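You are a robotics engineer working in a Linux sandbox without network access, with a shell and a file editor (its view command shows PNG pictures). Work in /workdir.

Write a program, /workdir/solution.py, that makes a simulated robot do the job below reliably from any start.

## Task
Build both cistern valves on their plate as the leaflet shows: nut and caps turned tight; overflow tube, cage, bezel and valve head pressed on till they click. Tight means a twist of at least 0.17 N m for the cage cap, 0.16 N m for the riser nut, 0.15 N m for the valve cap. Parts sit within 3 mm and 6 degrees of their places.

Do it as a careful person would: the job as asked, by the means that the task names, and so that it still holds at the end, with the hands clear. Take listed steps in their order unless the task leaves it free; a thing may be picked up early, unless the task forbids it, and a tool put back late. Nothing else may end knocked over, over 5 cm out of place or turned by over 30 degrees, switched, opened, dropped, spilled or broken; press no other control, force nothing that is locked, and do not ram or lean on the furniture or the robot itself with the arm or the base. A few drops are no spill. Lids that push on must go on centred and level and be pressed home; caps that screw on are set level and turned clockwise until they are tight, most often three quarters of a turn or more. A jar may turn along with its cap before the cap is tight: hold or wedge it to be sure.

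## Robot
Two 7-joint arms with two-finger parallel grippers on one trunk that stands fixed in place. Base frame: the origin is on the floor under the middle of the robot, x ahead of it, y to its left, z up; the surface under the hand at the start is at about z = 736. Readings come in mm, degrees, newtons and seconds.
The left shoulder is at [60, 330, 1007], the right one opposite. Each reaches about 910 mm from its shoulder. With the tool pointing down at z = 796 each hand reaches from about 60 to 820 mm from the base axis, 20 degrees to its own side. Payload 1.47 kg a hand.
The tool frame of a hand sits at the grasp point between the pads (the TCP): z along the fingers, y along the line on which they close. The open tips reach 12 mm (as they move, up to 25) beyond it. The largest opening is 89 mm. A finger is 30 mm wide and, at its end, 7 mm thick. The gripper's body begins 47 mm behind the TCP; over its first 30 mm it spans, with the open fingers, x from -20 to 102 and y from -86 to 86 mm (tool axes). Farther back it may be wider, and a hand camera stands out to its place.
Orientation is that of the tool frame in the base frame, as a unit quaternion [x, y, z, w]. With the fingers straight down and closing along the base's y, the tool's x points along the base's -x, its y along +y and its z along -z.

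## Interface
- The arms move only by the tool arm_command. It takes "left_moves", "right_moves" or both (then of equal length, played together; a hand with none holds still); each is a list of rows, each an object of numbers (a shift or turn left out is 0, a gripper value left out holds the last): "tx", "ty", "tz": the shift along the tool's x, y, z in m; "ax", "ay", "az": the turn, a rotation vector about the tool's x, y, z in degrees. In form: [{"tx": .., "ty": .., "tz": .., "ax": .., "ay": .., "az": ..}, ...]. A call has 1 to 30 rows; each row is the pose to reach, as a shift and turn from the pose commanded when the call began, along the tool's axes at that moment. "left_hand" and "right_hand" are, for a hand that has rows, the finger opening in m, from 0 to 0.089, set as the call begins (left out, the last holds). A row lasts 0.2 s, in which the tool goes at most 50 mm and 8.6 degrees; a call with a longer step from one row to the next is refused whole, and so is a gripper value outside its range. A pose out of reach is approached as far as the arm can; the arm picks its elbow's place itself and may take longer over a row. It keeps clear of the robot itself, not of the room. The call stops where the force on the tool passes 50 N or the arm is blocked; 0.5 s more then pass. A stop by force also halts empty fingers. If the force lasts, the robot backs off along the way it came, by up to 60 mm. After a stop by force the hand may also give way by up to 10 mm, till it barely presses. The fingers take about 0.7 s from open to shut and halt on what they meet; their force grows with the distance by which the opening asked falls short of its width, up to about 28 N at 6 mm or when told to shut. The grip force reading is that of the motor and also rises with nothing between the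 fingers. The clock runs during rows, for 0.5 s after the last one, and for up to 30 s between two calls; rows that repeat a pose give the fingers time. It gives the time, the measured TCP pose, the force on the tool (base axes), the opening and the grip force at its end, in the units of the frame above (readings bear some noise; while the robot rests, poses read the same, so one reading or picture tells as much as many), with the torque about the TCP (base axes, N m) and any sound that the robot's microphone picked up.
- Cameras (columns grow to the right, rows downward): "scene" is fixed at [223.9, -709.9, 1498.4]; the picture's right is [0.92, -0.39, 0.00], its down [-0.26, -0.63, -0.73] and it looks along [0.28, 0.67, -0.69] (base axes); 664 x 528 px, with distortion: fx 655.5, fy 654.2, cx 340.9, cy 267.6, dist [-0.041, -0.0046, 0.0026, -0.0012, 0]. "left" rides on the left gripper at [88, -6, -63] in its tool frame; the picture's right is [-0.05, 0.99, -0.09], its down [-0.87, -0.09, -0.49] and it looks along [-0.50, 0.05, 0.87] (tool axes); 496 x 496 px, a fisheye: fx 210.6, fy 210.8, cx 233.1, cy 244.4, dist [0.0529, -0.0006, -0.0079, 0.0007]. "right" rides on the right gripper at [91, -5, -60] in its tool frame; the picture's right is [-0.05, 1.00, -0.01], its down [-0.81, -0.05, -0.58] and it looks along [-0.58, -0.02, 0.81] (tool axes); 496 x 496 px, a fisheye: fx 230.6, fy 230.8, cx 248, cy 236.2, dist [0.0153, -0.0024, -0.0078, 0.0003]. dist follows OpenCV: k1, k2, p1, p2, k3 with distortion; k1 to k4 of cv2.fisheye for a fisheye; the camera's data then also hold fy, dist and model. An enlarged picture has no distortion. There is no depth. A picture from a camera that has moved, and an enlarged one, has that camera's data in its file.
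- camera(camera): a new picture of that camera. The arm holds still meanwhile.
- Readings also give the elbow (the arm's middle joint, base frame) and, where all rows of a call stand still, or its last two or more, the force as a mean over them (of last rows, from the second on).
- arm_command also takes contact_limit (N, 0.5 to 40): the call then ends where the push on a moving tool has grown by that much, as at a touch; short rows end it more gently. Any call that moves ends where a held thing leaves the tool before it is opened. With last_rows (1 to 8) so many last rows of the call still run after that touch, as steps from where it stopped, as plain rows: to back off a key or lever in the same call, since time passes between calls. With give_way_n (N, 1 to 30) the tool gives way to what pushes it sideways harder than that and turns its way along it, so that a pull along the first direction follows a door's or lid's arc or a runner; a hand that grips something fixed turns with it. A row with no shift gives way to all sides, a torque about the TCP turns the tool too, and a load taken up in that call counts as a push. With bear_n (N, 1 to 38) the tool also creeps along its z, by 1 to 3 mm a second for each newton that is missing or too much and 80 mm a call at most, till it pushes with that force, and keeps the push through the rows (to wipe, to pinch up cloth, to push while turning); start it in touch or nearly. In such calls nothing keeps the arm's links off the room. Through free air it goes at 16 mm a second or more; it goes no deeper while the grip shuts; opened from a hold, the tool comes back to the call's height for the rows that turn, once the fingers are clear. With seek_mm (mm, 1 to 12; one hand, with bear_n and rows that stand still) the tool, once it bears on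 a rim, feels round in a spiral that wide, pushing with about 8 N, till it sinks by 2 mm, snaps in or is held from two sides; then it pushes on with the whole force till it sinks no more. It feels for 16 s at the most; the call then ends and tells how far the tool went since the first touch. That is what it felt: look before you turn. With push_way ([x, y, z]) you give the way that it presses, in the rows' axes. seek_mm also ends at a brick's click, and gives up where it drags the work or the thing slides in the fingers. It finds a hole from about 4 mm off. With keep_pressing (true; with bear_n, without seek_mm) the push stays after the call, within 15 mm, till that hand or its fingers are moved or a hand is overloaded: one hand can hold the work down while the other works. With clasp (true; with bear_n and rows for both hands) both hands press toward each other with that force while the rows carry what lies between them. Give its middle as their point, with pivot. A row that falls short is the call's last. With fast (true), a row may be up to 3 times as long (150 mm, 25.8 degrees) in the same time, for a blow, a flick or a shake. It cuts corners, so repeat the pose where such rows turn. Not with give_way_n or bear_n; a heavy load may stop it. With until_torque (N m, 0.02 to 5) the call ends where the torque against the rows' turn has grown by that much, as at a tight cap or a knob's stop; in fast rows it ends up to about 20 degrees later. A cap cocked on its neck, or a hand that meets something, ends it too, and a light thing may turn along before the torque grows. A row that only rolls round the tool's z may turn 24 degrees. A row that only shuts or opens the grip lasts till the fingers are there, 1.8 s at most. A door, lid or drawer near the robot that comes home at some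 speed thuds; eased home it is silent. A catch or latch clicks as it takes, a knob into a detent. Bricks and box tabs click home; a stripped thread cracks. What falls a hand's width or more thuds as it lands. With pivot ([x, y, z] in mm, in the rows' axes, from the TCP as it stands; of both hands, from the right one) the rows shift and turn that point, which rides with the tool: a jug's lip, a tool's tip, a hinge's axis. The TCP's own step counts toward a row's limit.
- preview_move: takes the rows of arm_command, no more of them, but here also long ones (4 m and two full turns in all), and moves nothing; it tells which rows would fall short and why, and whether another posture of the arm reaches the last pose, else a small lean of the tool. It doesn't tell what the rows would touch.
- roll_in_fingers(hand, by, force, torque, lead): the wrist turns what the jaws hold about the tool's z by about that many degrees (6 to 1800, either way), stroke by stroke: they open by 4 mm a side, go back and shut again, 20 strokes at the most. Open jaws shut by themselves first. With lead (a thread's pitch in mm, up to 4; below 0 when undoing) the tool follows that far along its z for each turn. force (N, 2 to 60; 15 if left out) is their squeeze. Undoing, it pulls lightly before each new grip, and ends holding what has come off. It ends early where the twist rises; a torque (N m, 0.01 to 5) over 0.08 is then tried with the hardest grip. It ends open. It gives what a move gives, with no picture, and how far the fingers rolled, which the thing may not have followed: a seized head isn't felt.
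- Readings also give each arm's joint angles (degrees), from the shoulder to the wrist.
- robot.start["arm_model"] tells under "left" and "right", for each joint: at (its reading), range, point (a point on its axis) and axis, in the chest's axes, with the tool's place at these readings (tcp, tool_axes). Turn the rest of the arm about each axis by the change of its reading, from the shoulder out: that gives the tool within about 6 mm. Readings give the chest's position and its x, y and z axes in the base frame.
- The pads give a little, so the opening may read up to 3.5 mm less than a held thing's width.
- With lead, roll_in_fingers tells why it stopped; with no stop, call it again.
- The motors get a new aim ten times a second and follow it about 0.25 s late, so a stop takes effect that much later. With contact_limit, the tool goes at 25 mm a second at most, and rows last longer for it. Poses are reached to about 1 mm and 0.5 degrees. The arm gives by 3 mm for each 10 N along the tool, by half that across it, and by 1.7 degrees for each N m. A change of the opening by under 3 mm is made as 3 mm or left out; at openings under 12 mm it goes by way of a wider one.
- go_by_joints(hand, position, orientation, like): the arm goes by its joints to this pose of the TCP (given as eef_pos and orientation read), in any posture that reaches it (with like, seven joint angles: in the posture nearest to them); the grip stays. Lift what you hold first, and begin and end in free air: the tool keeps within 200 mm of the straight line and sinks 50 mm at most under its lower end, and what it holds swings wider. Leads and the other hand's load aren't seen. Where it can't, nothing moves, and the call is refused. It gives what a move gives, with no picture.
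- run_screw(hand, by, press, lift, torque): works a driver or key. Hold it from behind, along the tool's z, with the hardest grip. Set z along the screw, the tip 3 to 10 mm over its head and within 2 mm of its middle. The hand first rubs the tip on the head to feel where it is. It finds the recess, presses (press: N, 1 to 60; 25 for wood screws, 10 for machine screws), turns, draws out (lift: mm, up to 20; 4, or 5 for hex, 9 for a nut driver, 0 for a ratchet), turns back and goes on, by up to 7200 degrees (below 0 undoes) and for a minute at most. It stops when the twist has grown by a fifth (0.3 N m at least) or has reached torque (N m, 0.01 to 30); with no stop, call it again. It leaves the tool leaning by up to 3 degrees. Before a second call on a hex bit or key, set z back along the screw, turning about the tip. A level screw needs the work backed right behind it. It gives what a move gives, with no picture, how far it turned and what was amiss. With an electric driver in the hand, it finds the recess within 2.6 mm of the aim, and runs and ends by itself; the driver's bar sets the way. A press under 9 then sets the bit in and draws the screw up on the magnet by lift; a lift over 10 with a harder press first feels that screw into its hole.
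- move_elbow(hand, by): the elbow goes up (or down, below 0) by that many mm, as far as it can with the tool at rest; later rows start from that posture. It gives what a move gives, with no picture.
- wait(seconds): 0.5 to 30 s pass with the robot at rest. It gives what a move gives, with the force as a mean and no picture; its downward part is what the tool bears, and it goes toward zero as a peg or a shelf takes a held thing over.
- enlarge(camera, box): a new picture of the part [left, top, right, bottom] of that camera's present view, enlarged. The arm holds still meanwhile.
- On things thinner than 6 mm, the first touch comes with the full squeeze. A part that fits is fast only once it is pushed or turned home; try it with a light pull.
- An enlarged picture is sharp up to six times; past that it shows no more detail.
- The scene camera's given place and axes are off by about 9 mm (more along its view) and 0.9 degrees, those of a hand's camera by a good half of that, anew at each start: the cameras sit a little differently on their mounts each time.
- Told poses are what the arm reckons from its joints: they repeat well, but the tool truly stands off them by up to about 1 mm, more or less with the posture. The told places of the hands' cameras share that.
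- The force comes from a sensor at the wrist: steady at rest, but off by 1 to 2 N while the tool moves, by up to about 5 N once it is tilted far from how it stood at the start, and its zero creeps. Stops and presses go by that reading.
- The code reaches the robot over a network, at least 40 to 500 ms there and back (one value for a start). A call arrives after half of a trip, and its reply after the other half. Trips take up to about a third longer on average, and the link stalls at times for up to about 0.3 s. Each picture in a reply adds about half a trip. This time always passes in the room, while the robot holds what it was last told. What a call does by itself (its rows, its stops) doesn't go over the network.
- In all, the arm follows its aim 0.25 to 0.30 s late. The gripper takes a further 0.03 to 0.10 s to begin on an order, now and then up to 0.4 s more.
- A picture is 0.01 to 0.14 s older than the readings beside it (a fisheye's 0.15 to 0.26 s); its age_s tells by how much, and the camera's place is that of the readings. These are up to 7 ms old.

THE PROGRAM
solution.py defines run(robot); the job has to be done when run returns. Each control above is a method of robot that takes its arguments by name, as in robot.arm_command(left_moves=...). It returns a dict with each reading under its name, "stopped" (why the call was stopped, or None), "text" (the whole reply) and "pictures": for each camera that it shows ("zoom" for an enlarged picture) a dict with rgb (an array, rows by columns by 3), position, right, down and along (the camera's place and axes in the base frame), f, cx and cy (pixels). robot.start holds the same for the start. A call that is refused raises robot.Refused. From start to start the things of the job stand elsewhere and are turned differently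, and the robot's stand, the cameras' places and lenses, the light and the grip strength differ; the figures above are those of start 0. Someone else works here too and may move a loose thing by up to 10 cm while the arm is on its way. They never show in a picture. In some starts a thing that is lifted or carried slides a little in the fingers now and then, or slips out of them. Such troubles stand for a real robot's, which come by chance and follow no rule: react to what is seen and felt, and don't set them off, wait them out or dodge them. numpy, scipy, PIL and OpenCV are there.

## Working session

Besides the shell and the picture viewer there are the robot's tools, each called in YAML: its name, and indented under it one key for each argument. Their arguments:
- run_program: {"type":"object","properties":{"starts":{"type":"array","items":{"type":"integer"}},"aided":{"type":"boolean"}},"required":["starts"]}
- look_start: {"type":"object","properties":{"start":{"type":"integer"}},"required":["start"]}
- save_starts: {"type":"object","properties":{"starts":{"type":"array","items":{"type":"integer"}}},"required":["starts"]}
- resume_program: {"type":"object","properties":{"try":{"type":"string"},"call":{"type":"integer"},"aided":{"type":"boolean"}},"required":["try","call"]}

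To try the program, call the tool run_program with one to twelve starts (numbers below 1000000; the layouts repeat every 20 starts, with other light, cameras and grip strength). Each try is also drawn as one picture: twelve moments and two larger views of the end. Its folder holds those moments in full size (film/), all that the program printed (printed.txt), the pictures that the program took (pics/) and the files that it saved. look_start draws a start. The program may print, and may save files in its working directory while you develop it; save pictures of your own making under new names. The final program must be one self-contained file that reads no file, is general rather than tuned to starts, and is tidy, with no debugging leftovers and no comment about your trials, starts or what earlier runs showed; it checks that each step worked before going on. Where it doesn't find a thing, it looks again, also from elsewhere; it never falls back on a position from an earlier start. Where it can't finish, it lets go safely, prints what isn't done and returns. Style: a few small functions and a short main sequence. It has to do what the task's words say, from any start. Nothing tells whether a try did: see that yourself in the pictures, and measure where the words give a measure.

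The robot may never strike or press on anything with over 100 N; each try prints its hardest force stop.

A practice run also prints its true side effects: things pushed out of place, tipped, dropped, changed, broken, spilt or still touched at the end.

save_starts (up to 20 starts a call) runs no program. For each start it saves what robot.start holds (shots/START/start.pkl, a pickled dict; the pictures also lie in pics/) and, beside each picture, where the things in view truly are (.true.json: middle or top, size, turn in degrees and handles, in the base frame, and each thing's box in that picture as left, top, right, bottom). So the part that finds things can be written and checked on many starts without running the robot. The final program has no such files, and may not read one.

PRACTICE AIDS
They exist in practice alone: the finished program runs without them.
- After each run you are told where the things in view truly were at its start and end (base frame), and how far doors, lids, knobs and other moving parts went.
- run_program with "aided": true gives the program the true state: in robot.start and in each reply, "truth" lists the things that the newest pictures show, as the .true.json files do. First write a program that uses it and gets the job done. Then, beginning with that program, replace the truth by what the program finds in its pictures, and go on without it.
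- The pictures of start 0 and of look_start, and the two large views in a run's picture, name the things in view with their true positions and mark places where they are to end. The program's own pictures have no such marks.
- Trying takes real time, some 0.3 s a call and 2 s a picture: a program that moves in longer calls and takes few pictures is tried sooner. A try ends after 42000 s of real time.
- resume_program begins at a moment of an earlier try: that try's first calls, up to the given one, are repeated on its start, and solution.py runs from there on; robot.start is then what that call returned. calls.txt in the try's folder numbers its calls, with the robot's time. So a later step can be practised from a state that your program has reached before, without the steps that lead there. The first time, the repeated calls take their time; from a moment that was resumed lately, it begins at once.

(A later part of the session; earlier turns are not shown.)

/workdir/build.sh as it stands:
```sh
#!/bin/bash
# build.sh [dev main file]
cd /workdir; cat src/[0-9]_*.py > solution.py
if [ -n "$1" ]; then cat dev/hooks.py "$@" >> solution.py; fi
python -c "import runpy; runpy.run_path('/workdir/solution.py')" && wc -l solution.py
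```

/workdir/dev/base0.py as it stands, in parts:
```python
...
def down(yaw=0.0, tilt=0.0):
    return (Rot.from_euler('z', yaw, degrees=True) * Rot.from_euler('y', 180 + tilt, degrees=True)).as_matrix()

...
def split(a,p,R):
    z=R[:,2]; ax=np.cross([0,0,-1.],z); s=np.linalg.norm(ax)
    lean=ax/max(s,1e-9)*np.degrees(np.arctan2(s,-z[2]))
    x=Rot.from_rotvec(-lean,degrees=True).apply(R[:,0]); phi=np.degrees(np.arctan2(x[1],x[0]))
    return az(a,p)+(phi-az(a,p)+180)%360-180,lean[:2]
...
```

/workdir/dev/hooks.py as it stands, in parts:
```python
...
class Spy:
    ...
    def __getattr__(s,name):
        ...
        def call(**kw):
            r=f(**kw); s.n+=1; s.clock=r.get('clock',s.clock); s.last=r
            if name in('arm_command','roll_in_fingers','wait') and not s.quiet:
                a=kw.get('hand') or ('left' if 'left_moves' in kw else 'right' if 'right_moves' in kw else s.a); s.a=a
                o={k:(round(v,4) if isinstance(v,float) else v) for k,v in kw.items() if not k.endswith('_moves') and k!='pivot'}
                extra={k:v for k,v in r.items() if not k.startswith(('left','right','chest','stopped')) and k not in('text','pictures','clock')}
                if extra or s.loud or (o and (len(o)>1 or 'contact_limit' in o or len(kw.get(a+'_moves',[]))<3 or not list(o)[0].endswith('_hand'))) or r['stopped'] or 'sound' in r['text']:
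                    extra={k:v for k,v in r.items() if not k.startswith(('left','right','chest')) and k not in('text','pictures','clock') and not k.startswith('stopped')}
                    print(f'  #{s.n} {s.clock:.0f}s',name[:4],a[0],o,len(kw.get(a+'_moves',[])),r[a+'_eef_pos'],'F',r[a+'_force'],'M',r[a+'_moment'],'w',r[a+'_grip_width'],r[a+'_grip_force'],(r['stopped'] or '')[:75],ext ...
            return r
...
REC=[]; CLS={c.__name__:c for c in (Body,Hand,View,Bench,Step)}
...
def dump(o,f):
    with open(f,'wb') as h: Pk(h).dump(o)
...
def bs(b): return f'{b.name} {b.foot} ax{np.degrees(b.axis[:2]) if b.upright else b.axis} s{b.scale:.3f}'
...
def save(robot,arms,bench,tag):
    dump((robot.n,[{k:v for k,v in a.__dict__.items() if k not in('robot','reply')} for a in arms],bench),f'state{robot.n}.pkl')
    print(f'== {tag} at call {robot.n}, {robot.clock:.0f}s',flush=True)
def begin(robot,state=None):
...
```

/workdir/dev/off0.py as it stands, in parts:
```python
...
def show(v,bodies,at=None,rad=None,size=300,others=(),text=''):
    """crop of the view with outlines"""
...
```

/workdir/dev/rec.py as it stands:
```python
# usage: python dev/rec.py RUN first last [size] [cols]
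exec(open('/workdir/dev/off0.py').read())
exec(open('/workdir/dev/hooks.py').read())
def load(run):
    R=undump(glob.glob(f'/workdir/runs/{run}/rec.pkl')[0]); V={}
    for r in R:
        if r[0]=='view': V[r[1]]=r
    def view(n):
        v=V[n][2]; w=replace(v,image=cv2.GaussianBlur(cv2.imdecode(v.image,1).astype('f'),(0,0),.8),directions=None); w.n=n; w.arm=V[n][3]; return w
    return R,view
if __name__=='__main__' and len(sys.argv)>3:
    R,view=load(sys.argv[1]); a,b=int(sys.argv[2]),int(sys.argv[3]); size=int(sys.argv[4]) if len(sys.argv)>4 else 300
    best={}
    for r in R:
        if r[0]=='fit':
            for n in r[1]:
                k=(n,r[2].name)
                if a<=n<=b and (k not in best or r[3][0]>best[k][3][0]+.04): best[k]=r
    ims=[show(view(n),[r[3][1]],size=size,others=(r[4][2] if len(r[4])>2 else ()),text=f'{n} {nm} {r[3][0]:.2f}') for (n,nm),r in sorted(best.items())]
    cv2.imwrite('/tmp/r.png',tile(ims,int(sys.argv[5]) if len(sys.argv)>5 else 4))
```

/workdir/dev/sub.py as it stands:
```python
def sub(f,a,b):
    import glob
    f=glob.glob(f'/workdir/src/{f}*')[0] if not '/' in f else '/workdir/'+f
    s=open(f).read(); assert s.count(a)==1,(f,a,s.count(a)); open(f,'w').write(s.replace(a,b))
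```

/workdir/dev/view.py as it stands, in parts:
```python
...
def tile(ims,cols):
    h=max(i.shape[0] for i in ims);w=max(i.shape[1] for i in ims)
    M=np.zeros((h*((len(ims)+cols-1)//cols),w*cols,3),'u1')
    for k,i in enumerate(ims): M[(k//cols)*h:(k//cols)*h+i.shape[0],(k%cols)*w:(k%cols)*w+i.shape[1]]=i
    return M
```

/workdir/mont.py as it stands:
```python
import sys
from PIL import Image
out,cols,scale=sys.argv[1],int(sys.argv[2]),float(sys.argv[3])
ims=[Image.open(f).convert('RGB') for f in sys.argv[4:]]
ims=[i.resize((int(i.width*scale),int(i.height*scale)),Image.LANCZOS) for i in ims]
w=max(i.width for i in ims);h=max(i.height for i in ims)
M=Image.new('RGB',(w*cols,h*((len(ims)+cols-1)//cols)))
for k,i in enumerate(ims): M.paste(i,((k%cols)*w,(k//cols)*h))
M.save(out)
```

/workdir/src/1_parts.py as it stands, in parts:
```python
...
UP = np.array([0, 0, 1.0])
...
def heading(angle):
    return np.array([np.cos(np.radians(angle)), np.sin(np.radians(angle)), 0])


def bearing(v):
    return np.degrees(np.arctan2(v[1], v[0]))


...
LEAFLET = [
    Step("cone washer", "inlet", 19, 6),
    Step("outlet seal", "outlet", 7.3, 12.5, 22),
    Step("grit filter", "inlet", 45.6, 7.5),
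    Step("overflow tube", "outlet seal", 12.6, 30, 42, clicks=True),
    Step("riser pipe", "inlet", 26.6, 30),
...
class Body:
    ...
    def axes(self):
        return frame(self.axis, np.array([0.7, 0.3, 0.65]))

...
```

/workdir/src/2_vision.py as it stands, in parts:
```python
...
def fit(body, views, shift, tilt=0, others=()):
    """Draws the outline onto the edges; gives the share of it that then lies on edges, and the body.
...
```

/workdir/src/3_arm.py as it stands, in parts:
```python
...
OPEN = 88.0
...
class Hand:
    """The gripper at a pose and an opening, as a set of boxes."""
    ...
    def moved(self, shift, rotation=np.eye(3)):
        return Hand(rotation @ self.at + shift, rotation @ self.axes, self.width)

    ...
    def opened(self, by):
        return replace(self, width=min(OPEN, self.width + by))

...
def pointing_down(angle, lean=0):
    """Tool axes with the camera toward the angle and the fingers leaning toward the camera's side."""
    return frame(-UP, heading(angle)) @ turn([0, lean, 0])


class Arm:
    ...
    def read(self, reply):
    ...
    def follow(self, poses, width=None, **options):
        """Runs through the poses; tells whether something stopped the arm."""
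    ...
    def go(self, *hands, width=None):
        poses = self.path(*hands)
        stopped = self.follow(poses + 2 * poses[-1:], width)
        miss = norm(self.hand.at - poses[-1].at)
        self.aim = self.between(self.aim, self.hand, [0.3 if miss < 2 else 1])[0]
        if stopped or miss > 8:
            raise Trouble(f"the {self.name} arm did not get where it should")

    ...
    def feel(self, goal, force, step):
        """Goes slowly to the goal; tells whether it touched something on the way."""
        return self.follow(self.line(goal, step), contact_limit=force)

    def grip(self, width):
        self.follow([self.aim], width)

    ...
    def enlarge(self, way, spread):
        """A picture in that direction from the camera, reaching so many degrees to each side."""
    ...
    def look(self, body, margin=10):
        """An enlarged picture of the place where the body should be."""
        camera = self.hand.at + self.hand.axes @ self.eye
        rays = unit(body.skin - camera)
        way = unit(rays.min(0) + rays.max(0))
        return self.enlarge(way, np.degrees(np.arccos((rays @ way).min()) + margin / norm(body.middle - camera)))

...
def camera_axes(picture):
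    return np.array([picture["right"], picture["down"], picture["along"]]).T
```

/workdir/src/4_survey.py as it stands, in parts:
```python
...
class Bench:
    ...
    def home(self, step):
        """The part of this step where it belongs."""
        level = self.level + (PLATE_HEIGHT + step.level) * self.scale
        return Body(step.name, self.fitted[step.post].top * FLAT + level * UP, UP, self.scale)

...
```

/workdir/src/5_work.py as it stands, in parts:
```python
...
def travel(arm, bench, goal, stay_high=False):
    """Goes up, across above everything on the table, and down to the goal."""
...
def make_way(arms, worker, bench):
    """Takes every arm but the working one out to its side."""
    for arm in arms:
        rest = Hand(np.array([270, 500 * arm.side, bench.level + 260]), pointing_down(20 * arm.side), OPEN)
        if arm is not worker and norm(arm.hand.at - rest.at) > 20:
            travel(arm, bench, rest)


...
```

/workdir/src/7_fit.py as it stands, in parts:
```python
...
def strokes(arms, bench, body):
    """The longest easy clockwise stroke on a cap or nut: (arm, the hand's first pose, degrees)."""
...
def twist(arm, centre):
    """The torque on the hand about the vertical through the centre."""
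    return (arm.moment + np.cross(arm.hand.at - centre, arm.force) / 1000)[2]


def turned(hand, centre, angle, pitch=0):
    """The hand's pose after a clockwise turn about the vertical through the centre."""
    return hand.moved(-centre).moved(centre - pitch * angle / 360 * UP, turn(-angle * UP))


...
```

View /tmp/r.png

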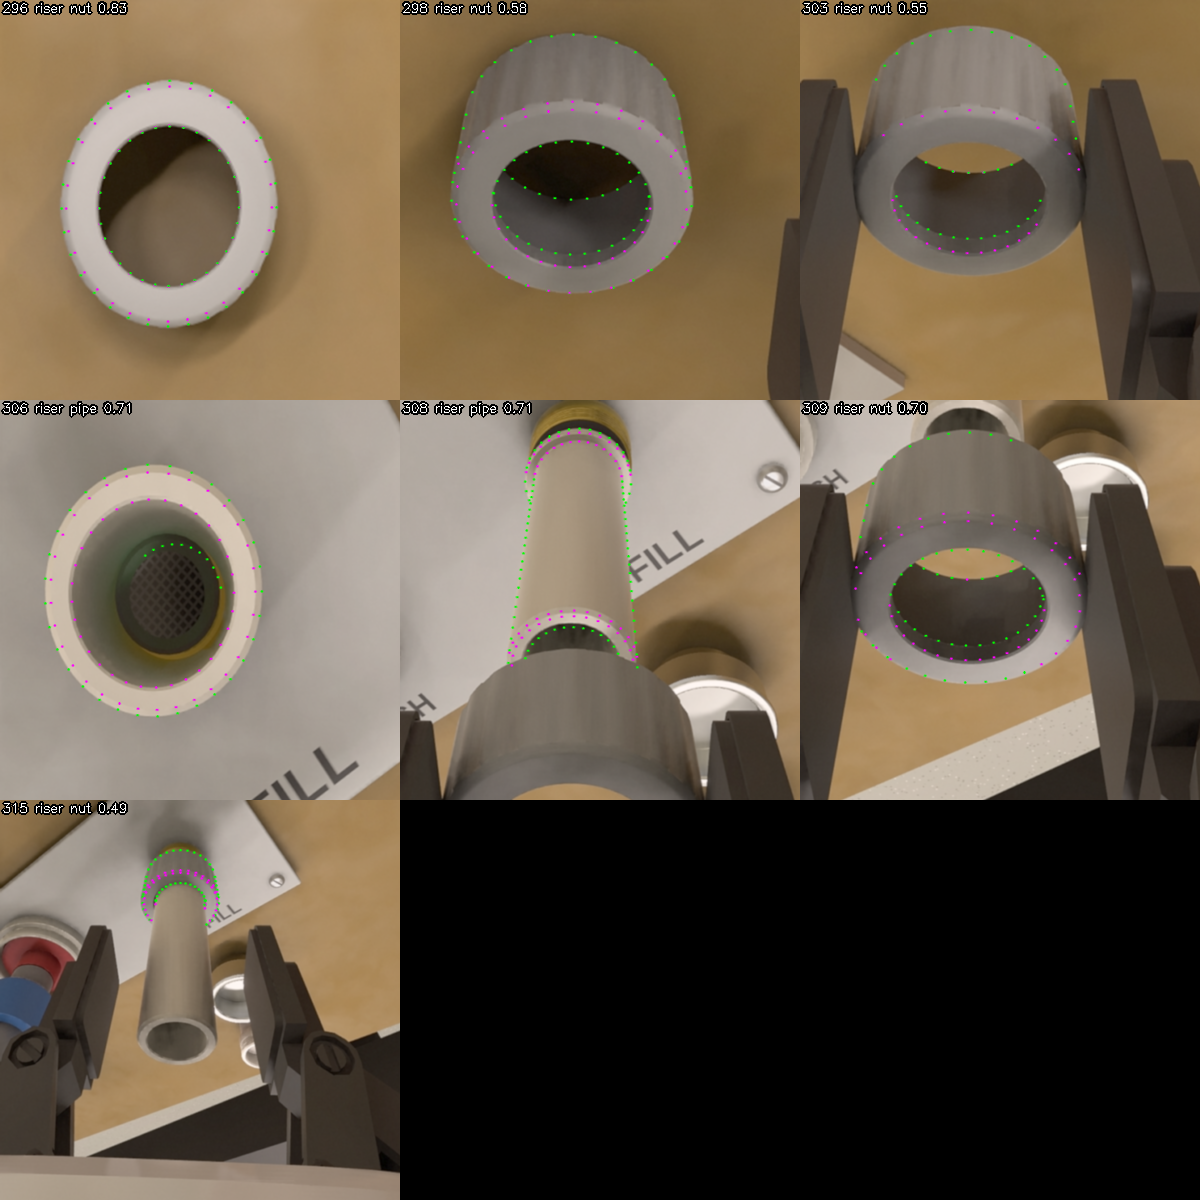

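```bash
cd /workdir && cat > /tmp/t.py <<'EOF'
exec(open('/workdir/dev/rec.py').read())
R,view=load('020_start1')
r=[r for r in R if r[0]=='locate'][-1]
v=view(315); b=r[3][1]; oth=r[4][3]
ims=[show(v,[b],b.middle,35,400,oth,'fit')]
for dz in (3,6):
    m,c=fit(b.moved(dz*UP),[v],(1,.3,.3),2,oth); print(m,bs(c))
ims.append(show(v,[c],b.middle,35,400,oth,'+6'))
ims.append(show(v,[],b.middle,35,400))
cv2.imwrite('/tmp/r.png',tile(ims,3))
EOF
python /tmp/t.py; python -c "
from PIL import Image
i=Image.open('/workdir/runs/020_start1/film.png'); print(i.size); print(Image.open('/workdir/runs/020_start1/film/11_568s.png').size)"
```

```text
0.44829079457054805 riser nut [ 503.58 -105.29  759.62] ax[-0.52 -0.64] s0.995
0.34419685737306116 riser nut [ 503.24 -105.41  762.56] ax[ 0.94 -0.84] s0.995
(1280, 1000)
(640, 400)
```

View /tmp/r.png

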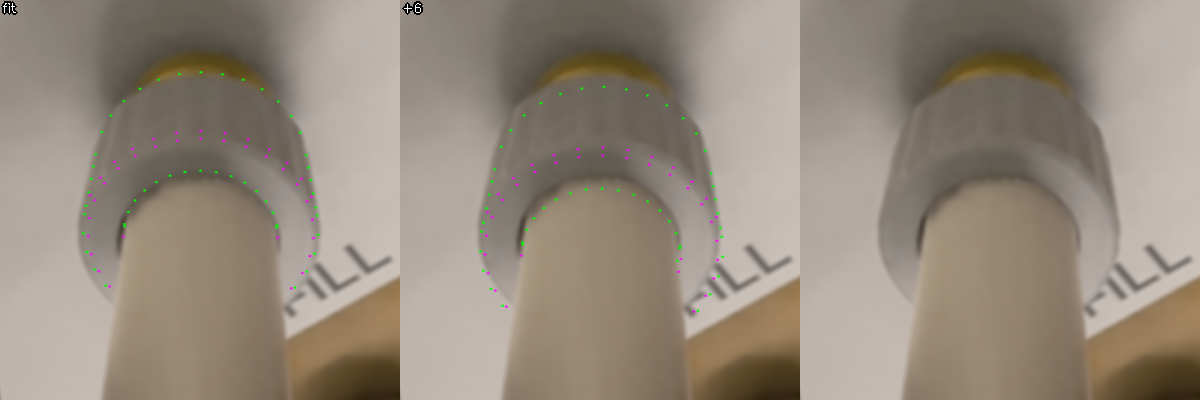

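```bash
cd /workdir && cat > dev/m_x.py <<'EOF'
def scene(robot,p,tag,half=40):
    c=robot.start0
    l=(p-np.array(c['position']))@camera_axes(c); u=l[:2]/l[2]*c['f']+[c['cx'],c['cy']]
    r=robot.enlarge(camera='scene',box=[int(u[0]-half),int(u[1]-half),int(u[0]+half),int(u[1]+half)])
    cv2.imwrite(f'sc_{robot.n}.png',r['pictures']['zoom']['rgb'][...,::-1])
    t=r.get('truth'); 
    print(' truth',[x for x in (t or []) if tag in str(x)][:1])
def run(robot):
    try:
        robot,arms,bench=begin(robot,'/workdir/runs/020_start1/state315.pkl')
        robot.start0=robot.camera(camera='scene')['pictures']['scene']
        step=LEAFLET[6]; home=bench.home(step); body=home.moved(7*UP)
        arm, start, stroke = strokes(arms, bench, home)
        make_way(arms, arm, bench)
        obs=arms[0]; ax=pointing_down(-60,55)
        travel(obs,bench,Hand(home.foot-270*heading(-60)+110*UP,ax,OPEN))
        def watch():
            obs.look(body); cv2.imwrite(f'ob_{robot.n}.png',robot.last['pictures']['zoom']['rgb'][...,::-1])
            print(' truth',[x for x in (robot.last.get('truth') or []) if 'nut' in str(x)][:1])
        watch()
        z0=start.at[2]
        start = start.moved(body.foot - home.foot).opened(10)
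        travel(arm, bench, start.moved(20 * UP))
        arm.feel(start, 4, 4)
        for k in range(6):
            arm.go(start)
            idle = twist(arm, home.foot)
            arm.grip(0)
            a=arm.aim; down=-a.axes[2]
            rows=[dict(zip(('ax','ay','az'),(down*t).tolist())) for t in np.linspace(0,176,23)[1:]]
            r=arm.read(robot.arm_command(right_moves=rows,pivot=((body.middle-a.at)@a.axes).tolist(),until_torque=.12,bear_n=5,push_way=down.tolist()))
            print('TEXT',r['stopped'],r['text'][:r['text'].index('clock')][:400])
            arm.aim=arm.hand
            done=(bearing(start.axes[:,1])-bearing(arm.hand.axes[:,1])+20)%360-20
            print('   z %.1f'%(arm.hand.at[2]-z0),'a %.0f'%done,'tw %.2f'%(twist(arm, home.foot)-idle))
            if done<170:
                L=[]
                for k in range(12):
                    arm.robot.quiet=True
                    arm.follow([turned(arm.aim, home.foot, 1.5)])
                    arm.robot.quiet=False
                    L.append('%.1f:%.2f%s'%(bearing(start.axes[:,1])-bearing(arm.hand.axes[:,1]),twist(arm, home.foot)-idle,arm.reply.get('heard','')))
                    if twist(arm, home.foot)-idle>.3: break
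                print('   ',*L)
            tight=twist(arm, home.foot)-idle>.3
            arm.grip(start.width)
            done=(bearing(start.axes[:,1])-bearing(arm.hand.axes[:,1])+20)%360-20
            arm.follow([turned(start, home.foot, angle) for angle in np.linspace(done, 0, 25)[1:]])
            watch()
            if tight: break
        save(robot,arms,bench,'end')
    except Trouble:
        print(robot.last['text']); traceback.print_exc(file=sys.stdout)
    finally: dump(REC,'rec.pkl'); print(' '*4000)
EOF
python - <<'EOF'
exec(open('/workdir/dev/sub.py').read())
sub('dev/hooks.py',"and k!='pivot'}","and k not in('pivot','push_way')}")
EOF
./build.sh dev/m_x.py
```

```text
1330 solution.py
```

resume_program:
  try: "020_start1"
  call: 315
  aided: true

```text
start 1: the program ran to its end; ended at 599 s after 49 calls; force stops 0; side effects: the hand isn't clear of fill strainer; picture: runs/021_start1/film.png
truly, at the start (base frame, mm): outlet seal middle [369.0, -340.0, 740.0], turned -61.0 degrees; half flush float middle [668.0, -175.0, 744.0], turned 117.0 degrees; float spacer middle [528.0, -521.0, 740.0], turned 84.0 degrees; full flush float middle [597.0, -430.0, 740.0], turned -10.0 degrees; ring button middle [438.0, 221.0, 743.0], turned 143.0 degrees; centre button middle [321.0, -424.0, 744.0], turned 123.0 degrees; cone washer middle [548.0, 130.0, 735.0], turned 42.0 degrees; grit filter middle [707.0, 114.0, 742.0], turned -158.0 degrees; riser pipe middle [472.0, -191.0, 776.0], turned 167.0 degrees; float stop middle [663.0, -92.0, 738.0], turned 174.0 degrees; fill float middle [424.0, 132.0, 751.0], turned -77.0 degrees; diaphragm middle [607.0, -87.0, 739.0], turned 87.0 degrees; overflow tube middle [332.0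, 98.0, 748.0], turned 176.0 degrees; valve cage middle [777.0, 219.0, 764.0], turned -137.0 degrees; cage cap middle [385.0, 331.0, 743.0], turned 14.0 degrees; button bezel middle [399.0, -74.0, 745.0], turned 24.0 degrees
truly, at the end (base frame, mm): outlet seal middle [512.0, 19.0, 757.0], turned -33.0 degrees; half flush float middle [513.0, 20.0, 795.0], turned 72.0 degrees; float spacer middle [528.0, -521.0, 740.0], turned 84.0 degrees; full flush float middle [597.0, -430.0, 740.0], turned -10.0 degrees; ring button middle [438.0, 221.0, 743.0], turned 143.0 degrees; centre button middle [321.0, -424.0, 744.0], turned 123.0 degrees; grit filter middle [505.0, -106.0, 801.0], turned 96.0 degrees; riser pipe middle [504.0, -106.0, 813.0], turned 176.0 degrees; float stop middle [663.0, -92.0, 738.0], turned 174.0 degrees; fill float middle [424.0, 132.0, 751.0], turned -77.0 degrees; diaphragm middle [607.0, -87.0, 739.0], turned 87.0 degrees; overflow tube middle [512.0, 19.0, 806.0], turned -11.0 degrees; valve cage middle [777.0, 219.0, 764.0], turned -137.0 degrees; cage cap middle [385.0, 331.0, 743.0], turned 14.0 degrees; button bezel middle [399.0, -74.0, 745.0], turned 24.0 degrees; riser nut middle [504.0, -106.0, 768.0], turned 135.0 degrees
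```

```bash
cd /workdir && grep -v "_hand': 0\.0[}4]" runs/021_start1/printed.txt | grep -v '^ *$' | cut -c1-330 | head -50; python mont.py /tmp/r.png 7 0.4 runs/021_start1/ob_*.png
```

```text
  #317 492s arm_ l {'left_hand': 0.088} 22 [271.5, 501.0, 990.2] F [-0.3, -0.1, -0.2] M [0.01, -0.06, 0.0] w 87.6 0.1  {'truth': [{'name': 'outlet seal', 'centre': [512.0, 19.0, 757.0], 'size': [56.0, 56.0, 17.0], 'yaw': -33.0, 'tilt': 0, 'foot_top_z': [748.0, 766.0]}, {'name': 'half flush float', 'centre': [513.0, 20.0, 795.0],
  #318 496s arm_ l {'left_hand': 0.088} 19 [369.6, 128.8, 863.5] F [-0.2, 0.1, -0.9] M [-0.09, -0.09, 0.04] w 87.6 0.0  {'truth': [{'name': 'outlet seal', 'centre': [512.0, 19.0, 757.0], 'size': [56.0, 56.0, 17.0], 'yaw': -33.0, 'tilt': 0, 'foot_top_z': [748.0, 766.0]}, {'name': 'half flush float', 'centre': [513.0, 20.0, 795.0]
 truth [{'name': 'riser nut', 'centre': [504.0, -106.0, 774.0], 'size': [39.0, 39.0, 23.0], 'yaw': 110.0, 'tilt': 0, 'foot_top_z': [762.0, 785.0]}]
  #322 505s arm_ r {'contact_limit': 4} 5 [515.5, -115.8, 785.3] F [-0.5, -0.1, -0.5] M [0.06, -0.04, -0.03] w 48.8 0.1  {'truth': [{'name': 'outlet seal', 'centre': [512.0, 19.0, 757.0], 'size': [56.0, 56.0, 17.0], 'yaw': -33.0, 'tilt': 0, 'foot_top_z': [748.0, 766.0]}, {'name': 'half flush float', 'centre': [513.0, 20.0, 795.0
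  #323 507s arm_ r {} 3 [515.7, -115.8, 785.6] F [-0.3, 0.0, -0.4] M [0.02, -0.03, 0.0] w 48.8 0.0  {'truth': [{'name': 'outlet seal', 'centre': [512.0, 19.0, 757.0], 'size': [56.0, 56.0, 17.0], 'yaw': -33.0, 'tilt': 0, 'foot_top_z': [748.0, 766.0]}, {'name': 'half flush float', 'centre': [513.0, 20.0, 795.0], 'size': [42.0, 42.
  #325 513s arm_ r {'until_torque': 0.12, 'bear_n': 5} 22 [491.0, -95.8, 785.1] F [-1.6, -0.2, 5.3] M [-0.07, -0.1, 0.03] w 39.1 27.9  {'truth': [{'name': 'outlet seal', 'centre': [512.0, 19.0, 757.0], 'size': [56.0, 56.0, 17.0], 'yaw': -33.0, 'tilt': 0, 'foot_top_z': [748.0, 766.0]}, {'name': 'half flush float', 'centre': [513.
TEXT None 
   z 5.3 a 176 tw 0.05
  #327 520s arm_ r {} 22 [513.2, -118.8, 783.9] F [-0.6, 0.2, -0.4] M [0.01, -0.06, -0.02] w 49.2 0.1  {'truth': [{'name': 'outlet seal', 'centre': [512.0, 19.0, 757.0], 'size': [56.0, 56.0, 17.0], 'yaw': -33.0, 'tilt': 0, 'foot_top_z': [748.0, 766.0]}, {'name': 'half flush float', 'centre': [513.0, 20.0, 795.0], 'size': [42.0, 
  #328 521s arm_ r {} 2 [516.0, -116.8, 784.1] F [-0.6, 0.0, -0.3] M [0.03, -0.07, -0.03] w 49.2 0.0  {'truth': [{'name': 'outlet seal', 'centre': [512.0, 19.0, 757.0], 'size': [56.0, 56.0, 17.0], 'yaw': -33.0, 'tilt': 0, 'foot_top_z': [748.0, 766.0]}, {'name': 'half flush float', 'centre': [513.0, 20.0, 795.0], 'size': [42.0, 4
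 truth [{'name': 'riser nut', 'centre': [504.0, -106.0, 773.0], 'size': [39.0, 39.0, 23.0], 'yaw': -66.0, 'tilt': 0, 'foot_top_z': [761.0, 784.0]}]
  #330 522s arm_ r {} 3 [515.8, -116.6, 784.1] F [-0.5, 0.0, -0.2] M [0.01, -0.08, -0.03] w 49.2 0.1  {'truth': [{'name': 'outlet seal', 'centre': [512.0, 19.0, 757.0], 'size': [56.0, 56.0, 17.0], 'yaw': -33.0, 'tilt': 0, 'foot_top_z': [748.0, 766.0]}, {'name': 'half flush float', 'centre': [513.0, 20.0, 795.0], 'size': [42.0, 4
  #332 528s arm_ r {'until_torque': 0.12, 'bear_n': 5} 22 [490.5, -95.4, 783.3] F [0.5, -0.6, 3.5] M [0.06, -0.27, 0.04] w 39.1 28.2  {'truth': [{'name': 'outlet seal', 'centre': [512.0, 19.0, 757.0], 'size': [56.0, 56.0, 17.0], 'yaw': -33.0, 'tilt': 0, 'foot_top_z': [748.0, 766.0]}, {'name': 'half flush float', 'centre': [513.0
TEXT None 
   z 3.5 a 176 tw 0.08
  #334 535s arm_ r {} 22 [512.2, -117.8, 784.2] F [-0.1, -0.3, -0.5] M [0.05, -0.02, -0.01] w 48.4 0.2  {'truth': [{'name': 'outlet seal', 'centre': [512.0, 19.0, 757.0], 'size': [56.0, 56.0, 17.0], 'yaw': -33.0, 'tilt': 0, 'foot_top_z': [748.0, 766.0]}, {'name': 'half flush float', 'centre': [513.0, 20.0, 795.0], 'size': [42.0,
  #335 536s arm_ r {} 2 [515.2, -114.7, 785.2] F [-0.1, -0.1, -0.2] M [0.04, -0.03, -0.03] w 48.4 0.0  {'truth': [{'name': 'outlet seal', 'centre': [512.0, 19.0, 757.0], 'size': [56.0, 56.0, 17.0], 'yaw': -33.0, 'tilt': 0, 'foot_top_z': [748.0, 766.0]}, {'name': 'half flush float', 'centre': [513.0, 20.0, 795.0], 'size': [42.0, 
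 truth [{'name': 'riser nut', 'centre': [504.0, -106.0, 772.0], 'size': [39.0, 39.0, 23.0], 'yaw': 118.0, 'tilt': 0, 'foot_top_z': [760.0, 783.0]}]
  #337 538s arm_ r {} 3 [514.9, -114.6, 784.9] F [-0.2, -0.2, -0.4] M [0.06, -0.01, -0.02] w 48.4 0.0  {'truth': [{'name': 'outlet seal', 'centre': [512.0, 19.0, 757.0], 'size': [56.0, 56.0, 17.0], 'yaw': -33.0, 'tilt': 0, 'foot_top_z': [748.0, 766.0]}, {'name': 'half flush float', 'centre': [513.0, 20.0, 795.0], 'size': [42.0, 
  #339 545s arm_ r {'until_torque': 0.12, 'bear_n': 5} 22 [491.8, -96.4, 784.1] F [-0.6, -0.3, 3.9] M [-0.01, -0.18, 0.04] w 39.1 27.7  {'truth': [{'name': 'outlet seal', 'centre': [512.0, 19.0, 757.0], 'size': [56.0, 56.0, 17.0], 'yaw': -33.0, 'tilt': 0, 'foot_top_z': [748.0, 766.0]}, {'name': 'half flush float', 'centre': [513
TEXT None 
   z 4.3 a 176 tw 0.07
  #341 551s arm_ r {} 22 [511.7, -118.7, 784.7] F [-0.5, -0.5, -0.3] M [0.08, -0.07, -0.08] w 48.4 0.0  {'truth': [{'name': 'outlet seal', 'centre': [512.0, 19.0, 757.0], 'size': [56.0, 56.0, 17.0], 'yaw': -33.0, 'tilt': 0, 'foot_top_z': [748.0, 766.0]}, {'name': 'half flush float', 'centre': [513.0, 20.0, 795.0], 'size': [42.0,
  #342 552s arm_ r {} 2 [515.1, -115.6, 784.7] F [-0.3, -0.2, 0.0] M [0.03, -0.06, -0.04] w 48.4 0.0  {'truth': [{'name': 'outlet seal', 'centre': [512.0, 19.0, 757.0], 'size': [56.0, 56.0, 17.0], 'yaw': -33.0, 'tilt': 0, 'foot_top_z': [748.0, 766.0]}, {'name': 'half flush float', 'centre': [513.0, 20.0, 795.0], 'size': [42.0, 4
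 truth [{'name': 'riser nut', 'centre': [504.0, -106.0, 771.0], 'size': [39.0, 39.0, 23.0], 'yaw': -57.0, 'tilt': 0, 'foot_top_z': [759.0, 782.0]}]
  #344 553s arm_ r {} 3 [514.8, -115.7, 784.8] F [-0.3, -0.2, -0.1] M [0.04, -0.05, -0.03] w 48.4 0.0  {'truth': [{'name': 'outlet seal', 'centre': [512.0, 19.0, 757.0], 'size': [56.0, 56.0, 17.0], 'yaw': -33.0, 'tilt': 0, 'foot_top_z': [748.0, 766.0]}, {'name': 'half flush float', 'centre': [513.0, 20.0, 795.0], 'size': [42.0, 
  #346 560s arm_ r {'until_torque': 0.12, 'bear_n': 5} 22 [491.1, -95.8, 784.1] F [-0.9, -2.0, 6.8] M [0.02, 0.03, 0.03] w 39.1 27.7  {'truth': [{'name': 'outlet seal', 'centre': [512.0, 19.0, 757.0], 'size': [56.0, 56.0, 17.0], 'yaw': -33.0, 'tilt': 0, 'foot_top_z': [748.0, 766.0]}, {'name': 'half flush float', 'centre': [513.0
TEXT None 
   z 4.3 a 176 tw 0.10
  #348 567s arm_ r {} 22 [511.8, -117.8, 784.7] F [-0.5, 0.1, -0.2] M [0.02, -0.08, -0.04] w 48.4 0.2  {'truth': [{'name': 'outlet seal', 'centre': [512.0, 19.0, 757.0], 'size': [56.0, 56.0, 17.0], 'yaw': -33.0, 'tilt': 0, 'foot_top_z': [748.0, 766.0]}, {'name': 'half flush float', 'centre': [513.0, 20.0, 795.0], 'size': [42.0, 
  #349 568s arm_ r {} 2 [515.7, -115.9, 784.4] F [0.0, 0.0, -0.2] M [0.02, -0.01, 0.0] w 48.4 0.0  {'truth': [{'name': 'outlet seal', 'centre': [512.0, 19.0, 757.0], 'size': [56.0, 56.0, 17.0], 'yaw': -33.0, 'tilt': 0, 'foot_top_z': [748.0, 766.0]}, {'name': 'half flush float', 'centre': [513.0, 20.0, 795.0], 'size': [42.0, 42.0
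 truth [{'name': 'riser nut', 'centre': [504.0, -106.0, 770.0], 'size': [39.0, 39.0, 23.0], 'yaw': 128.0, 'tilt': 0, 'foot_top_z': [758.0, 781.0]}]
  #351 569s arm_ r {} 3 [515.3, -115.6, 784.3] F [-0.3, -0.2, -0.3] M [0.04, -0.04, -0.02] w 48.4 0.0  {'truth': [{'name': 'outlet seal', 'centre': [512.0, 19.0, 757.0], 'size': [56.0, 56.0, 17.0], 'yaw': -33.0, 'tilt': 0, 'foot_top_z': [748.0, 766.0]}, {'name': 'half flush float', 'centre': [513.0, 20.0, 795.0], 'size': [42.0, 
  #353 576s arm_ r {'until_torque': 0.12, 'bear_n': 5} 22 [490.9, -95.6, 783.5] F [-1.2, -1.0, 6.5] M [-0.07, 0.09, -0.01] w 38.9 28.2  {'truth': [{'name': 'outlet seal', 'centre': [512.0, 19.0, 757.0], 'size': [56.0, 56.0, 17.0], 'yaw': -33.0, 'tilt': 0, 'foot_top_z': [748.0, 766.0]}, {'name': 'half flush float', 'centre': [513
TEXT None 
   z 3.7 a 176 tw 0.04
  #355 582s arm_ r {} 22 [512.5, -118.2, 784.5] F [-0.1, -0.1, -0.3] M [0.03, -0.03, -0.02] w 49.2 0.0  {'truth': [{'name': 'outlet seal', 'centre': [512.0, 19.0, 757.0], 'size': [56.0, 56.0, 17.0], 'yaw': -33.0, 'tilt': 0, 'foot_top_z': [748.0, 766.0]}, {'name': 'half flush float', 'centre': [513.0, 20.0, 795.0], 'size': [42.0,
  #356 583s arm_ r {} 2 [515.5, -116.3, 784.0] F [-0.3, -0.4, -0.6] M [0.08, -0.02, -0.04] w 49.2 0.0  {'truth': [{'name': 'outlet seal', 'centre': [512.0, 19.0, 757.0], 'size': [56.0, 56.0, 17.0], 'yaw': -33.0, 'tilt': 0, 'foot_top_z': [748.0, 766.0]}, {'name': 'half flush float', 'centre': [513.0, 20.0, 795.0], 'size': [42.0, 
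 truth [{'name': 'riser nut', 'centre': [504.0, -106.0, 769.0], 'size': [39.0, 39.0, 23.0], 'yaw': -48.0, 'tilt': 0, 'foot_top_z': [757.0, 781.0]}]
  #358 585s arm_ r {} 3 [515.3, -116.0, 784.0] F [-0.4, -0.2, -0.3] M [0.05, -0.05, -0.04] w 49.2 0.1  {'truth': [{'name': 'outlet seal', 'centre': [512.0, 19.0, 757.0], 'size': [56.0, 56.0, 17.0], 'yaw': -33.0, 'tilt': 0, 'foot_top_z': [748.0, 766.0]}, {'name': 'half flush float', 'centre': [513.0, 20.0, 795.0], 'size': [42.0, 
  #360 591s arm_ r {'until_torque': 0.12, 'bear_n': 5} 22 [490.9, -95.7, 782.7] F [-1.1, -2.8, 5.1] M [-0.3, 0.18, -0.01] w 38.9 27.8  {'truth': [{'name': 'outlet seal', 'centre': [512.0, 19.0, 757.0], 'size': [56.0, 56.0, 17.0], 'yaw': -33.0, 'tilt': 0, 'foot_top_z': [748.0, 766.0]}, {'name': 'half flush float', 'centre': [513.
TEXT None 
   z 2.9 a 176 tw 0.08
  #362 598s arm_ r {} 22 [512.7, -117.4, 785.3] F [-0.5, 0.2, -0.2] M [-0.02, -0.08, -0.05] w 49.2 0.0  {'truth': [{'name': 'outlet seal', 'centre': [512.0, 19.0, 757.0], 'size': [56.0, 56.0, 17.0], 'yaw': -33.0, 'tilt': 0, 'foot_top_z': [748.0, 766.0]}, {'name': 'half flush float', 'centre': [513.0, 20.0, 795.0], 'size': [42.0,
  #363 599s arm_ r {} 2 [514.8, -114.9, 784.7] F [-0.1, -0.2, -0.3] M [0.04, -0.02, -0.01] w 49.2 0.0  {'truth': [{'name': 'outlet seal', 'centre': [512.0, 19.0, 757.0], 'size': [56.0, 56.0, 17.0], 'yaw': -33.0, 'tilt': 0, 'foot_top_z': [748.0, 766.0]}, {'name': 'half flush float', 'centre': [513.0, 20.0, 795.0], 'size': [42.0, 
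 truth [{'name': 'riser nut', 'centre': [504.0, -106.0, 768.0], 'size': [39.0, 39.0, 23.0], 'yaw': 135.0, 'tilt': 0, 'foot_top_z': [756.0, 780.0]}]
== end at call 364, 599s
```

View /tmp/r.png

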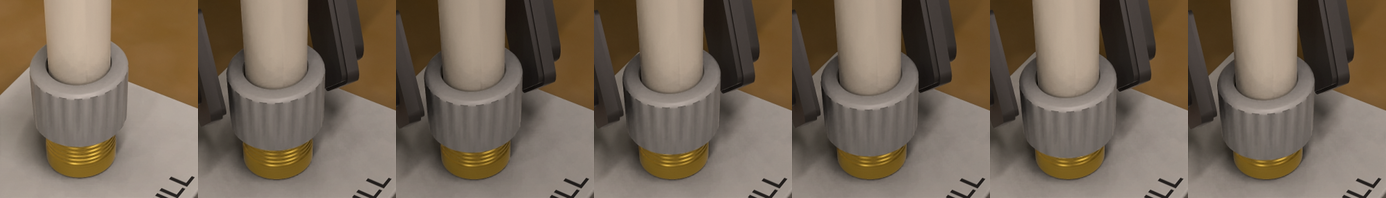

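```bash
cd /workdir && python - <<'EOF'
exec(open('/workdir/dev/sub.py').read())
s=open('dev/hooks.py').read().replace("k not in('text','pictures','clock')","k not in('text','pictures','clock','truth')"); open('dev/hooks.py','w').write(s)
sub('dev/m_x.py','020_start1/state315','021_start1/state364')
sub('dev/m_x.py','home.moved(7*UP)','home.moved(2*UP)')
sub('dev/m_x.py','        make_way(arms, arm, bench)\n','')
sub('dev/m_x.py','        travel(obs,bench,Hand(home.foot-270*heading(-60)+110*UP,ax,OPEN))\n','')
sub('dev/m_x.py','''        travel(arm, bench, start.moved(20 * UP))
        arm.feel(start, 4, 4)
''','')
sub('dev/m_x.py','range(6)','range(9)')
sub('dev/m_x.py','range(12)','range(60)')
sub('dev/m_x.py','idle>.3: break','idle>1.2: break')
sub('dev/m_x.py','tight=twist(arm, home.foot)-idle>.3','tight=done<170')
sub('dev/m_x.py',"r['text'][:r['text'].index('clock')][:400]","[l for l in r['text'].split('\\n') if not l.startswith(('left','right_','chest','clock'))]")
EOF
./build.sh dev/m_x.py; grep -A12 "== grit" runs/017_start1/printed.txt | tail -1;  grep -B8 "== overflow" runs/017_start1/printed.txt | cut -c1-200; grep -B8 "== overflow" runs/017_start19/printed.txt | cut -c1-200
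```

```text
1326 solution.py
  fit [166, 168] 0.82 inlet [ 504.22 -106.39  740.5 ] ax[ 0. -0.] s0.995
  #172 259s arm_ l {'bear_n': 6, 'seek_mm': 4} 3 [505.8, -107.3, 828.1] F [-0.1, 0.2, 1.2] M [0.05, -0.03, 0.0] w 16.1 27.5 stopped in row 3 (left hand): it sank and bears again, or is held from two  
['chest axes: [[1.0, 0.0, 0.0], [0.0, 1.0, 0.0], [0.0, 0.0, 1.0]]', 'stopped in row 3 (left hand): it sank and bears again, or is held from two sides; the commanded pose is now the measured one']
  press #175 [  4.   822.31] 828.1:4(2) 828.1:7(3) 828.1:0(0) drift [0. 0.]
 put_on False [ 1.61 -1.88  2.47]
  #176 263s arm_ l {'left_hand': 0.0251} 1 [505.8, -107.3, 828.1] F [-0.3, -0.2, 0.2] M [0.03, -0.04, -0.01] w 24.8 0.0  
  fit [178] 0.43 grit filter [ 503.63 -105.43  787.02] ax[0.19 0.48] s0.995
  fit [178] 0.50 grit filter [ 503.62 -105.29  785.64] ax[-0.  -0.4] s0.995
 after 0.50 [ 0.12  0.08 -1.49] level 44.1
== overflow tube at call 178, 264s
  #178 321s arm_ r {'bear_n': 6, 'seek_mm': 4} 3 [485.0, 9.2, 839.8] F [0.6, 0.0, 1.0] M [0.04, -0.03, -0.02] w 15.6 28.2 stopped in row 3 (right hand): it sank and bears again, or is held from two {'
['chest axes: [[1.0, 0.0, 0.0], [0.0, 1.0, 0.0], [0.0, 0.0, 1.0]]', 'stopped in row 3 (right hand): it sank and bears again, or is held from two sides; the commanded pose is now the measured one']
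  press #181 [  4.   835.61] 839.8:4(2) 839.8:8(4) 839.8:0(0) drift [0. 0.]
 put_on False [0.53 0.15 0.72]
  #182 326s arm_ r {'right_hand': 0.0246} 1 [484.9, 9.2, 839.7] F [-0.2, -0.1, 0.1] M [0.03, -0.03, -0.01] w 24.0 0.0  
  fit [184] 0.69 grit filter [489.76  14.3  801.94] ax[-2.1  -1.35] s0.955
  fit [184] 0.62 grit filter [489.56  14.15 802.01] ax[-0.82 -0.36] s0.955
 after 0.69 [ 0.48  0.07 -0.46] level 45.1
== overflow tube at call 184, 327s
```

resume_program:
  try: "021_start1"
  call: 364
  aided: true

```text
start 1: the program ran to its end; ended at 668 s after 69 calls; force stops 0; side effects: the hand isn't clear of fill collar; picture: runs/022_start1/film.png
truly, at the start (base frame, mm): outlet seal middle [369.0, -340.0, 740.0], turned -61.0 degrees; half flush float middle [668.0, -175.0, 744.0], turned 117.0 degrees; float spacer middle [528.0, -521.0, 740.0], turned 84.0 degrees; full flush float middle [597.0, -430.0, 740.0], turned -10.0 degrees; ring button middle [438.0, 221.0, 743.0], turned 143.0 degrees; centre button middle [321.0, -424.0, 744.0], turned 123.0 degrees; cone washer middle [548.0, 130.0, 735.0], turned 42.0 degrees; grit filter middle [707.0, 114.0, 742.0], turned -158.0 degrees; riser pipe middle [472.0, -191.0, 776.0], turned 167.0 degrees; float stop middle [663.0, -92.0, 738.0], turned 174.0 degrees; fill float middle [424.0, 132.0, 751.0], turned -77.0 degrees; diaphragm middle [607.0, -87.0, 739.0], turned 87.0 degrees; overflow tube middle [332.0, 98.0, 748.0], turned 176.0 degrees; valve cage middle [777.0, 219.0, 764.0], turned -137.0 degrees; cage cap middle [385.0, 331.0, 743.0], turned 14.0 degrees; button bezel middle [399.0, -74.0, 745.0], turned 24.0 degrees
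truly, at the end (base frame, mm): outlet seal middle [512.0, 19.0, 757.0], turned -33.0 degrees; half flush float middle [513.0, 20.0, 795.0], turned 72.0 degrees; float spacer middle [528.0, -521.0, 740.0], turned 84.0 degrees; full flush float middle [597.0, -430.0, 740.0], turned -10.0 degrees; ring button middle [438.0, 221.0, 743.0], turned 143.0 degrees; centre button middle [321.0, -424.0, 744.0], turned 123.0 degrees; grit filter middle [505.0, -106.0, 801.0], turned 96.0 degrees; riser pipe middle [504.0, -106.0, 813.0], turned 176.0 degrees; float stop middle [663.0, -92.0, 738.0], turned 174.0 degrees; fill float middle [424.0, 132.0, 751.0], turned -77.0 degrees; diaphragm middle [607.0, -87.0, 739.0], turned 87.0 degrees; overflow tube middle [512.0, 19.0, 806.0], turned -11.0 degrees; valve cage middle [777.0, 219.0, 764.0], turned -137.0 degrees; cage cap middle [385.0, 331.0, 743.0], turned 14.0 degrees; button bezel middle [399.0, -74.0, 745.0], turned 24.0 degrees; riser nut middle [504.0, -106.0, 767.0], turned -32.0 degrees
```

```bash
cd /workdir && grep -v "_hand': 0\.0[}4]" runs/022_start1/printed.txt | grep -v '^ *$' | cut -c1-900 | head -50; python - <<'EOF'
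import json,glob
for f in sorted(glob.glob('runs/022_start1/pics/*'))[:6]: print(f)
EOF
```

```text
 truth [{'name': 'riser nut', 'centre': [504.0, -106.0, 768.0], 'size': [39.0, 39.0, 23.0], 'yaw': 135.0, 'tilt': 0, 'foot_top_z': [756.0, 780.0]}]
  #369 606s arm_ r {'until_torque': 0.12, 'bear_n': 5} 22 [497.0, -118.4, 779.2] F [-1.4, 1.3, 1.2] M [0.25, -0.17, 0.01] w 39.1 27.6  
TEXT None ["right hand out of reach, approached as far as the arm can: row 10 (row 10: the arm can't take that pose from this posture; short by 1.0 mm and 4.0 degrees)", "right joints allow a turn about the tool's z of: [360.0, -280.0]"]
   z -0.6 a 75 tw 0.04
    77.1:-0.03 78.6:0.05 80.3:0.01 81.6:0.03 83.2:0.04 85.0:0.03 86.1:0.08 87.5:0.02 89.1:0.01 90.6:0.03 92.0:0.07 93.7:0.05 95.2:0.06 96.7:0.04 98.2:0.03 99.8:0.05 101.2:0.06 102.7:0.04 104.3:0.02 105.8:0.02 107.3:0.06 109.0:0.05 109.9:0.06 111.5:0.06 113.2:0.07 114.6:0.04 116.3:0.05 117.9:0.08 119.1:0.06 120.6:0.09 122.2:0.08 123.7:0.06 125.3:0.06 126.9:0.05 128.5:0.03 129.5:0.07 131.2:0.09 132.9:0.04 134.4:0.08 136.0:0.09 137.5:0.09 139.0:0.10 140.4:0.09 142.0:0.08 143.6:0.05 144.9:0.10 146.5:0.05 148.0:0.04 149.2:0.05 150.9:0.07 152.4:0.09 154.0:0.09 155.5:0.06 156.8:0.09 158.5:0.08 160.2:0.07 161.5:0.10 162.6:0.10 164.3:0.10 165.8:0.09
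 truth [{'name': 'riser nut', 'centre': [504.0, -106.0, 767.0], 'size': [39.0, 39.0, 23.0], 'yaw': -32.0, 'tilt': 0, 'foot_top_z': [756.0, 779.0]}]
== end at call 433, 668s
runs/022_start1/pics/413_zoom.json
runs/022_start1/pics/413_zoom.png
runs/022_start1/pics/414_scene.json
runs/022_start1/pics/414_scene.png
runs/022_start1/pics/415_zoom.json
runs/022_start1/pics/415_zoom.png
```

```bash
cd /workdir && cat > dev/m_x.py <<'EOF'
def run(robot):
    try:
        robot,arms,bench=begin(robot,'/workdir/runs/021_start1/state364.pkl')
        step=LEAFLET[6]; home=bench.home(step); body=home.moved(2*UP)
        arm, start, stroke = strokes(arms, bench, home)
        obs=arms[0]; robot.quiet=True
        def watch():
            obs.look(body); cv2.imwrite(f'ob_{robot.n}.png',robot.last['pictures']['zoom']['rgb'][...,::-1])
            print(' truth',[(x['name'],x['yaw'],x['foot_top_z']) for x in (robot.last.get('truth') or []) if 'nut' in str(x) or 'riser' in str(x) or 'grit' in str(x)])
        z0=start.at[2]
        start = start.moved(body.foot - home.foot).opened(10)
        def done(h): return (bearing(start.axes[:,1])-bearing(h.axes[:,1])+20)%360-20
        for k in range(9):
            arm.go(start)
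            idle = twist(arm, home.foot)
            arm.grip(0); L=[]; tight=False
            while done(arm.aim)<175:
                t=twist(arm, home.foot)-idle
                arm.follow([turned(arm.aim, home.foot, a, 2) for a in ((2,) if t>.12 else (3,6))])
                L.append('%.0f:%.2f%s'%(done(arm.hand),twist(arm, home.foot)-idle,arm.reply.get('heard','')))
                if t>.3: tight=True
                if t>1.3: break
            print('   ',*L)
            arm.grip(start.width)
            arm.follow([turned(start, home.foot, angle) for angle in np.linspace(done(arm.aim), 0, 25)[1:]])
            watch()
            if tight: break
        save(robot,arms,bench,'end')
    except Trouble:
        print(robot.last['text']); traceback.print_exc(file=sys.stdout)
    finally: dump(REC,'rec.pkl'); print(' '*4000)
EOF
./build.sh dev/m_x.py
```

```text
1307 solution.py
```

resume_program:
  try: "021_start1"
  call: 364
  aided: true

```text
start 1: the program ran to its end; ended at 855 s after 220 calls; force stops 0; side effects: fill collar is still touched; picture: runs/023_start1/film.png
truly, at the start (base frame, mm): outlet seal middle [369.0, -340.0, 740.0], turned -61.0 degrees; half flush float middle [668.0, -175.0, 744.0], turned 117.0 degrees; float spacer middle [528.0, -521.0, 740.0], turned 84.0 degrees; full flush float middle [597.0, -430.0, 740.0], turned -10.0 degrees; ring button middle [438.0, 221.0, 743.0], turned 143.0 degrees; centre button middle [321.0, -424.0, 744.0], turned 123.0 degrees; cone washer middle [548.0, 130.0, 735.0], turned 42.0 degrees; grit filter middle [707.0, 114.0, 742.0], turned -158.0 degrees; riser pipe middle [472.0, -191.0, 776.0], turned 167.0 degrees; float stop middle [663.0, -92.0, 738.0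], turned 174.0 degrees; fill float middle [424.0, 132.0, 751.0], turned -77.0 degrees; diaphragm middle [607.0, -87.0, 739.0], turned 87.0 degrees; overflow tube middle [332.0, 98.0, 748.0], turned 176.0 degrees; valve cage middle [777.0, 219.0, 764.0], turned -137.0 degrees; cage cap middle [385.0, 331.0, 743.0], turned 14.0 degrees; button bezel middle [399.0, -74.0, 745.0], turned 24.0 degrees
truly, at the end (base frame, mm): outlet seal middle [512.0, 19.0, 757.0], turned -33.0 degrees; half flush float middle [513.0, 20.0, 795.0], turned 72.0 degrees; float spacer middle [528.0, -521.0, 740.0], turned 84.0 degrees; full flush float middle [597.0, -430.0, 740.0], turned -10.0 degrees; ring button middle [438.0, 221.0, 743.0], turned 143.0 degrees; centre button middle [321.0, -424.0, 744.0], turned 123.0 degrees; grit filter middle [505.0, -106.0, 801.0], turned 96.0 degrees; riser pipe middle [504.0, -106.0, 813.0], turned 176.0 degrees; float stop middle [663.0, -92.0, 738.0], turned 174.0 degrees; fill float middle [424.0, 132.0, 751.0], turned -77.0 degrees; diaphragm middle [607.0, -87.0, 739.0], turned 87.0 degrees; overflow tube middle [512.0, 19.0, 806.0], turned -11.0 degrees; valve cage middle [777.0, 219.0, 764.0], turned -137.0 degrees; cage cap middle [385.0, 331.0, 743.0], turned 14.0 degrees; button bezel middle [399.0, -74.0, 745.0], turned 24.0 degrees; riser nut middle [504.0, -106.0, 764.0], turned 71.0 degrees
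```

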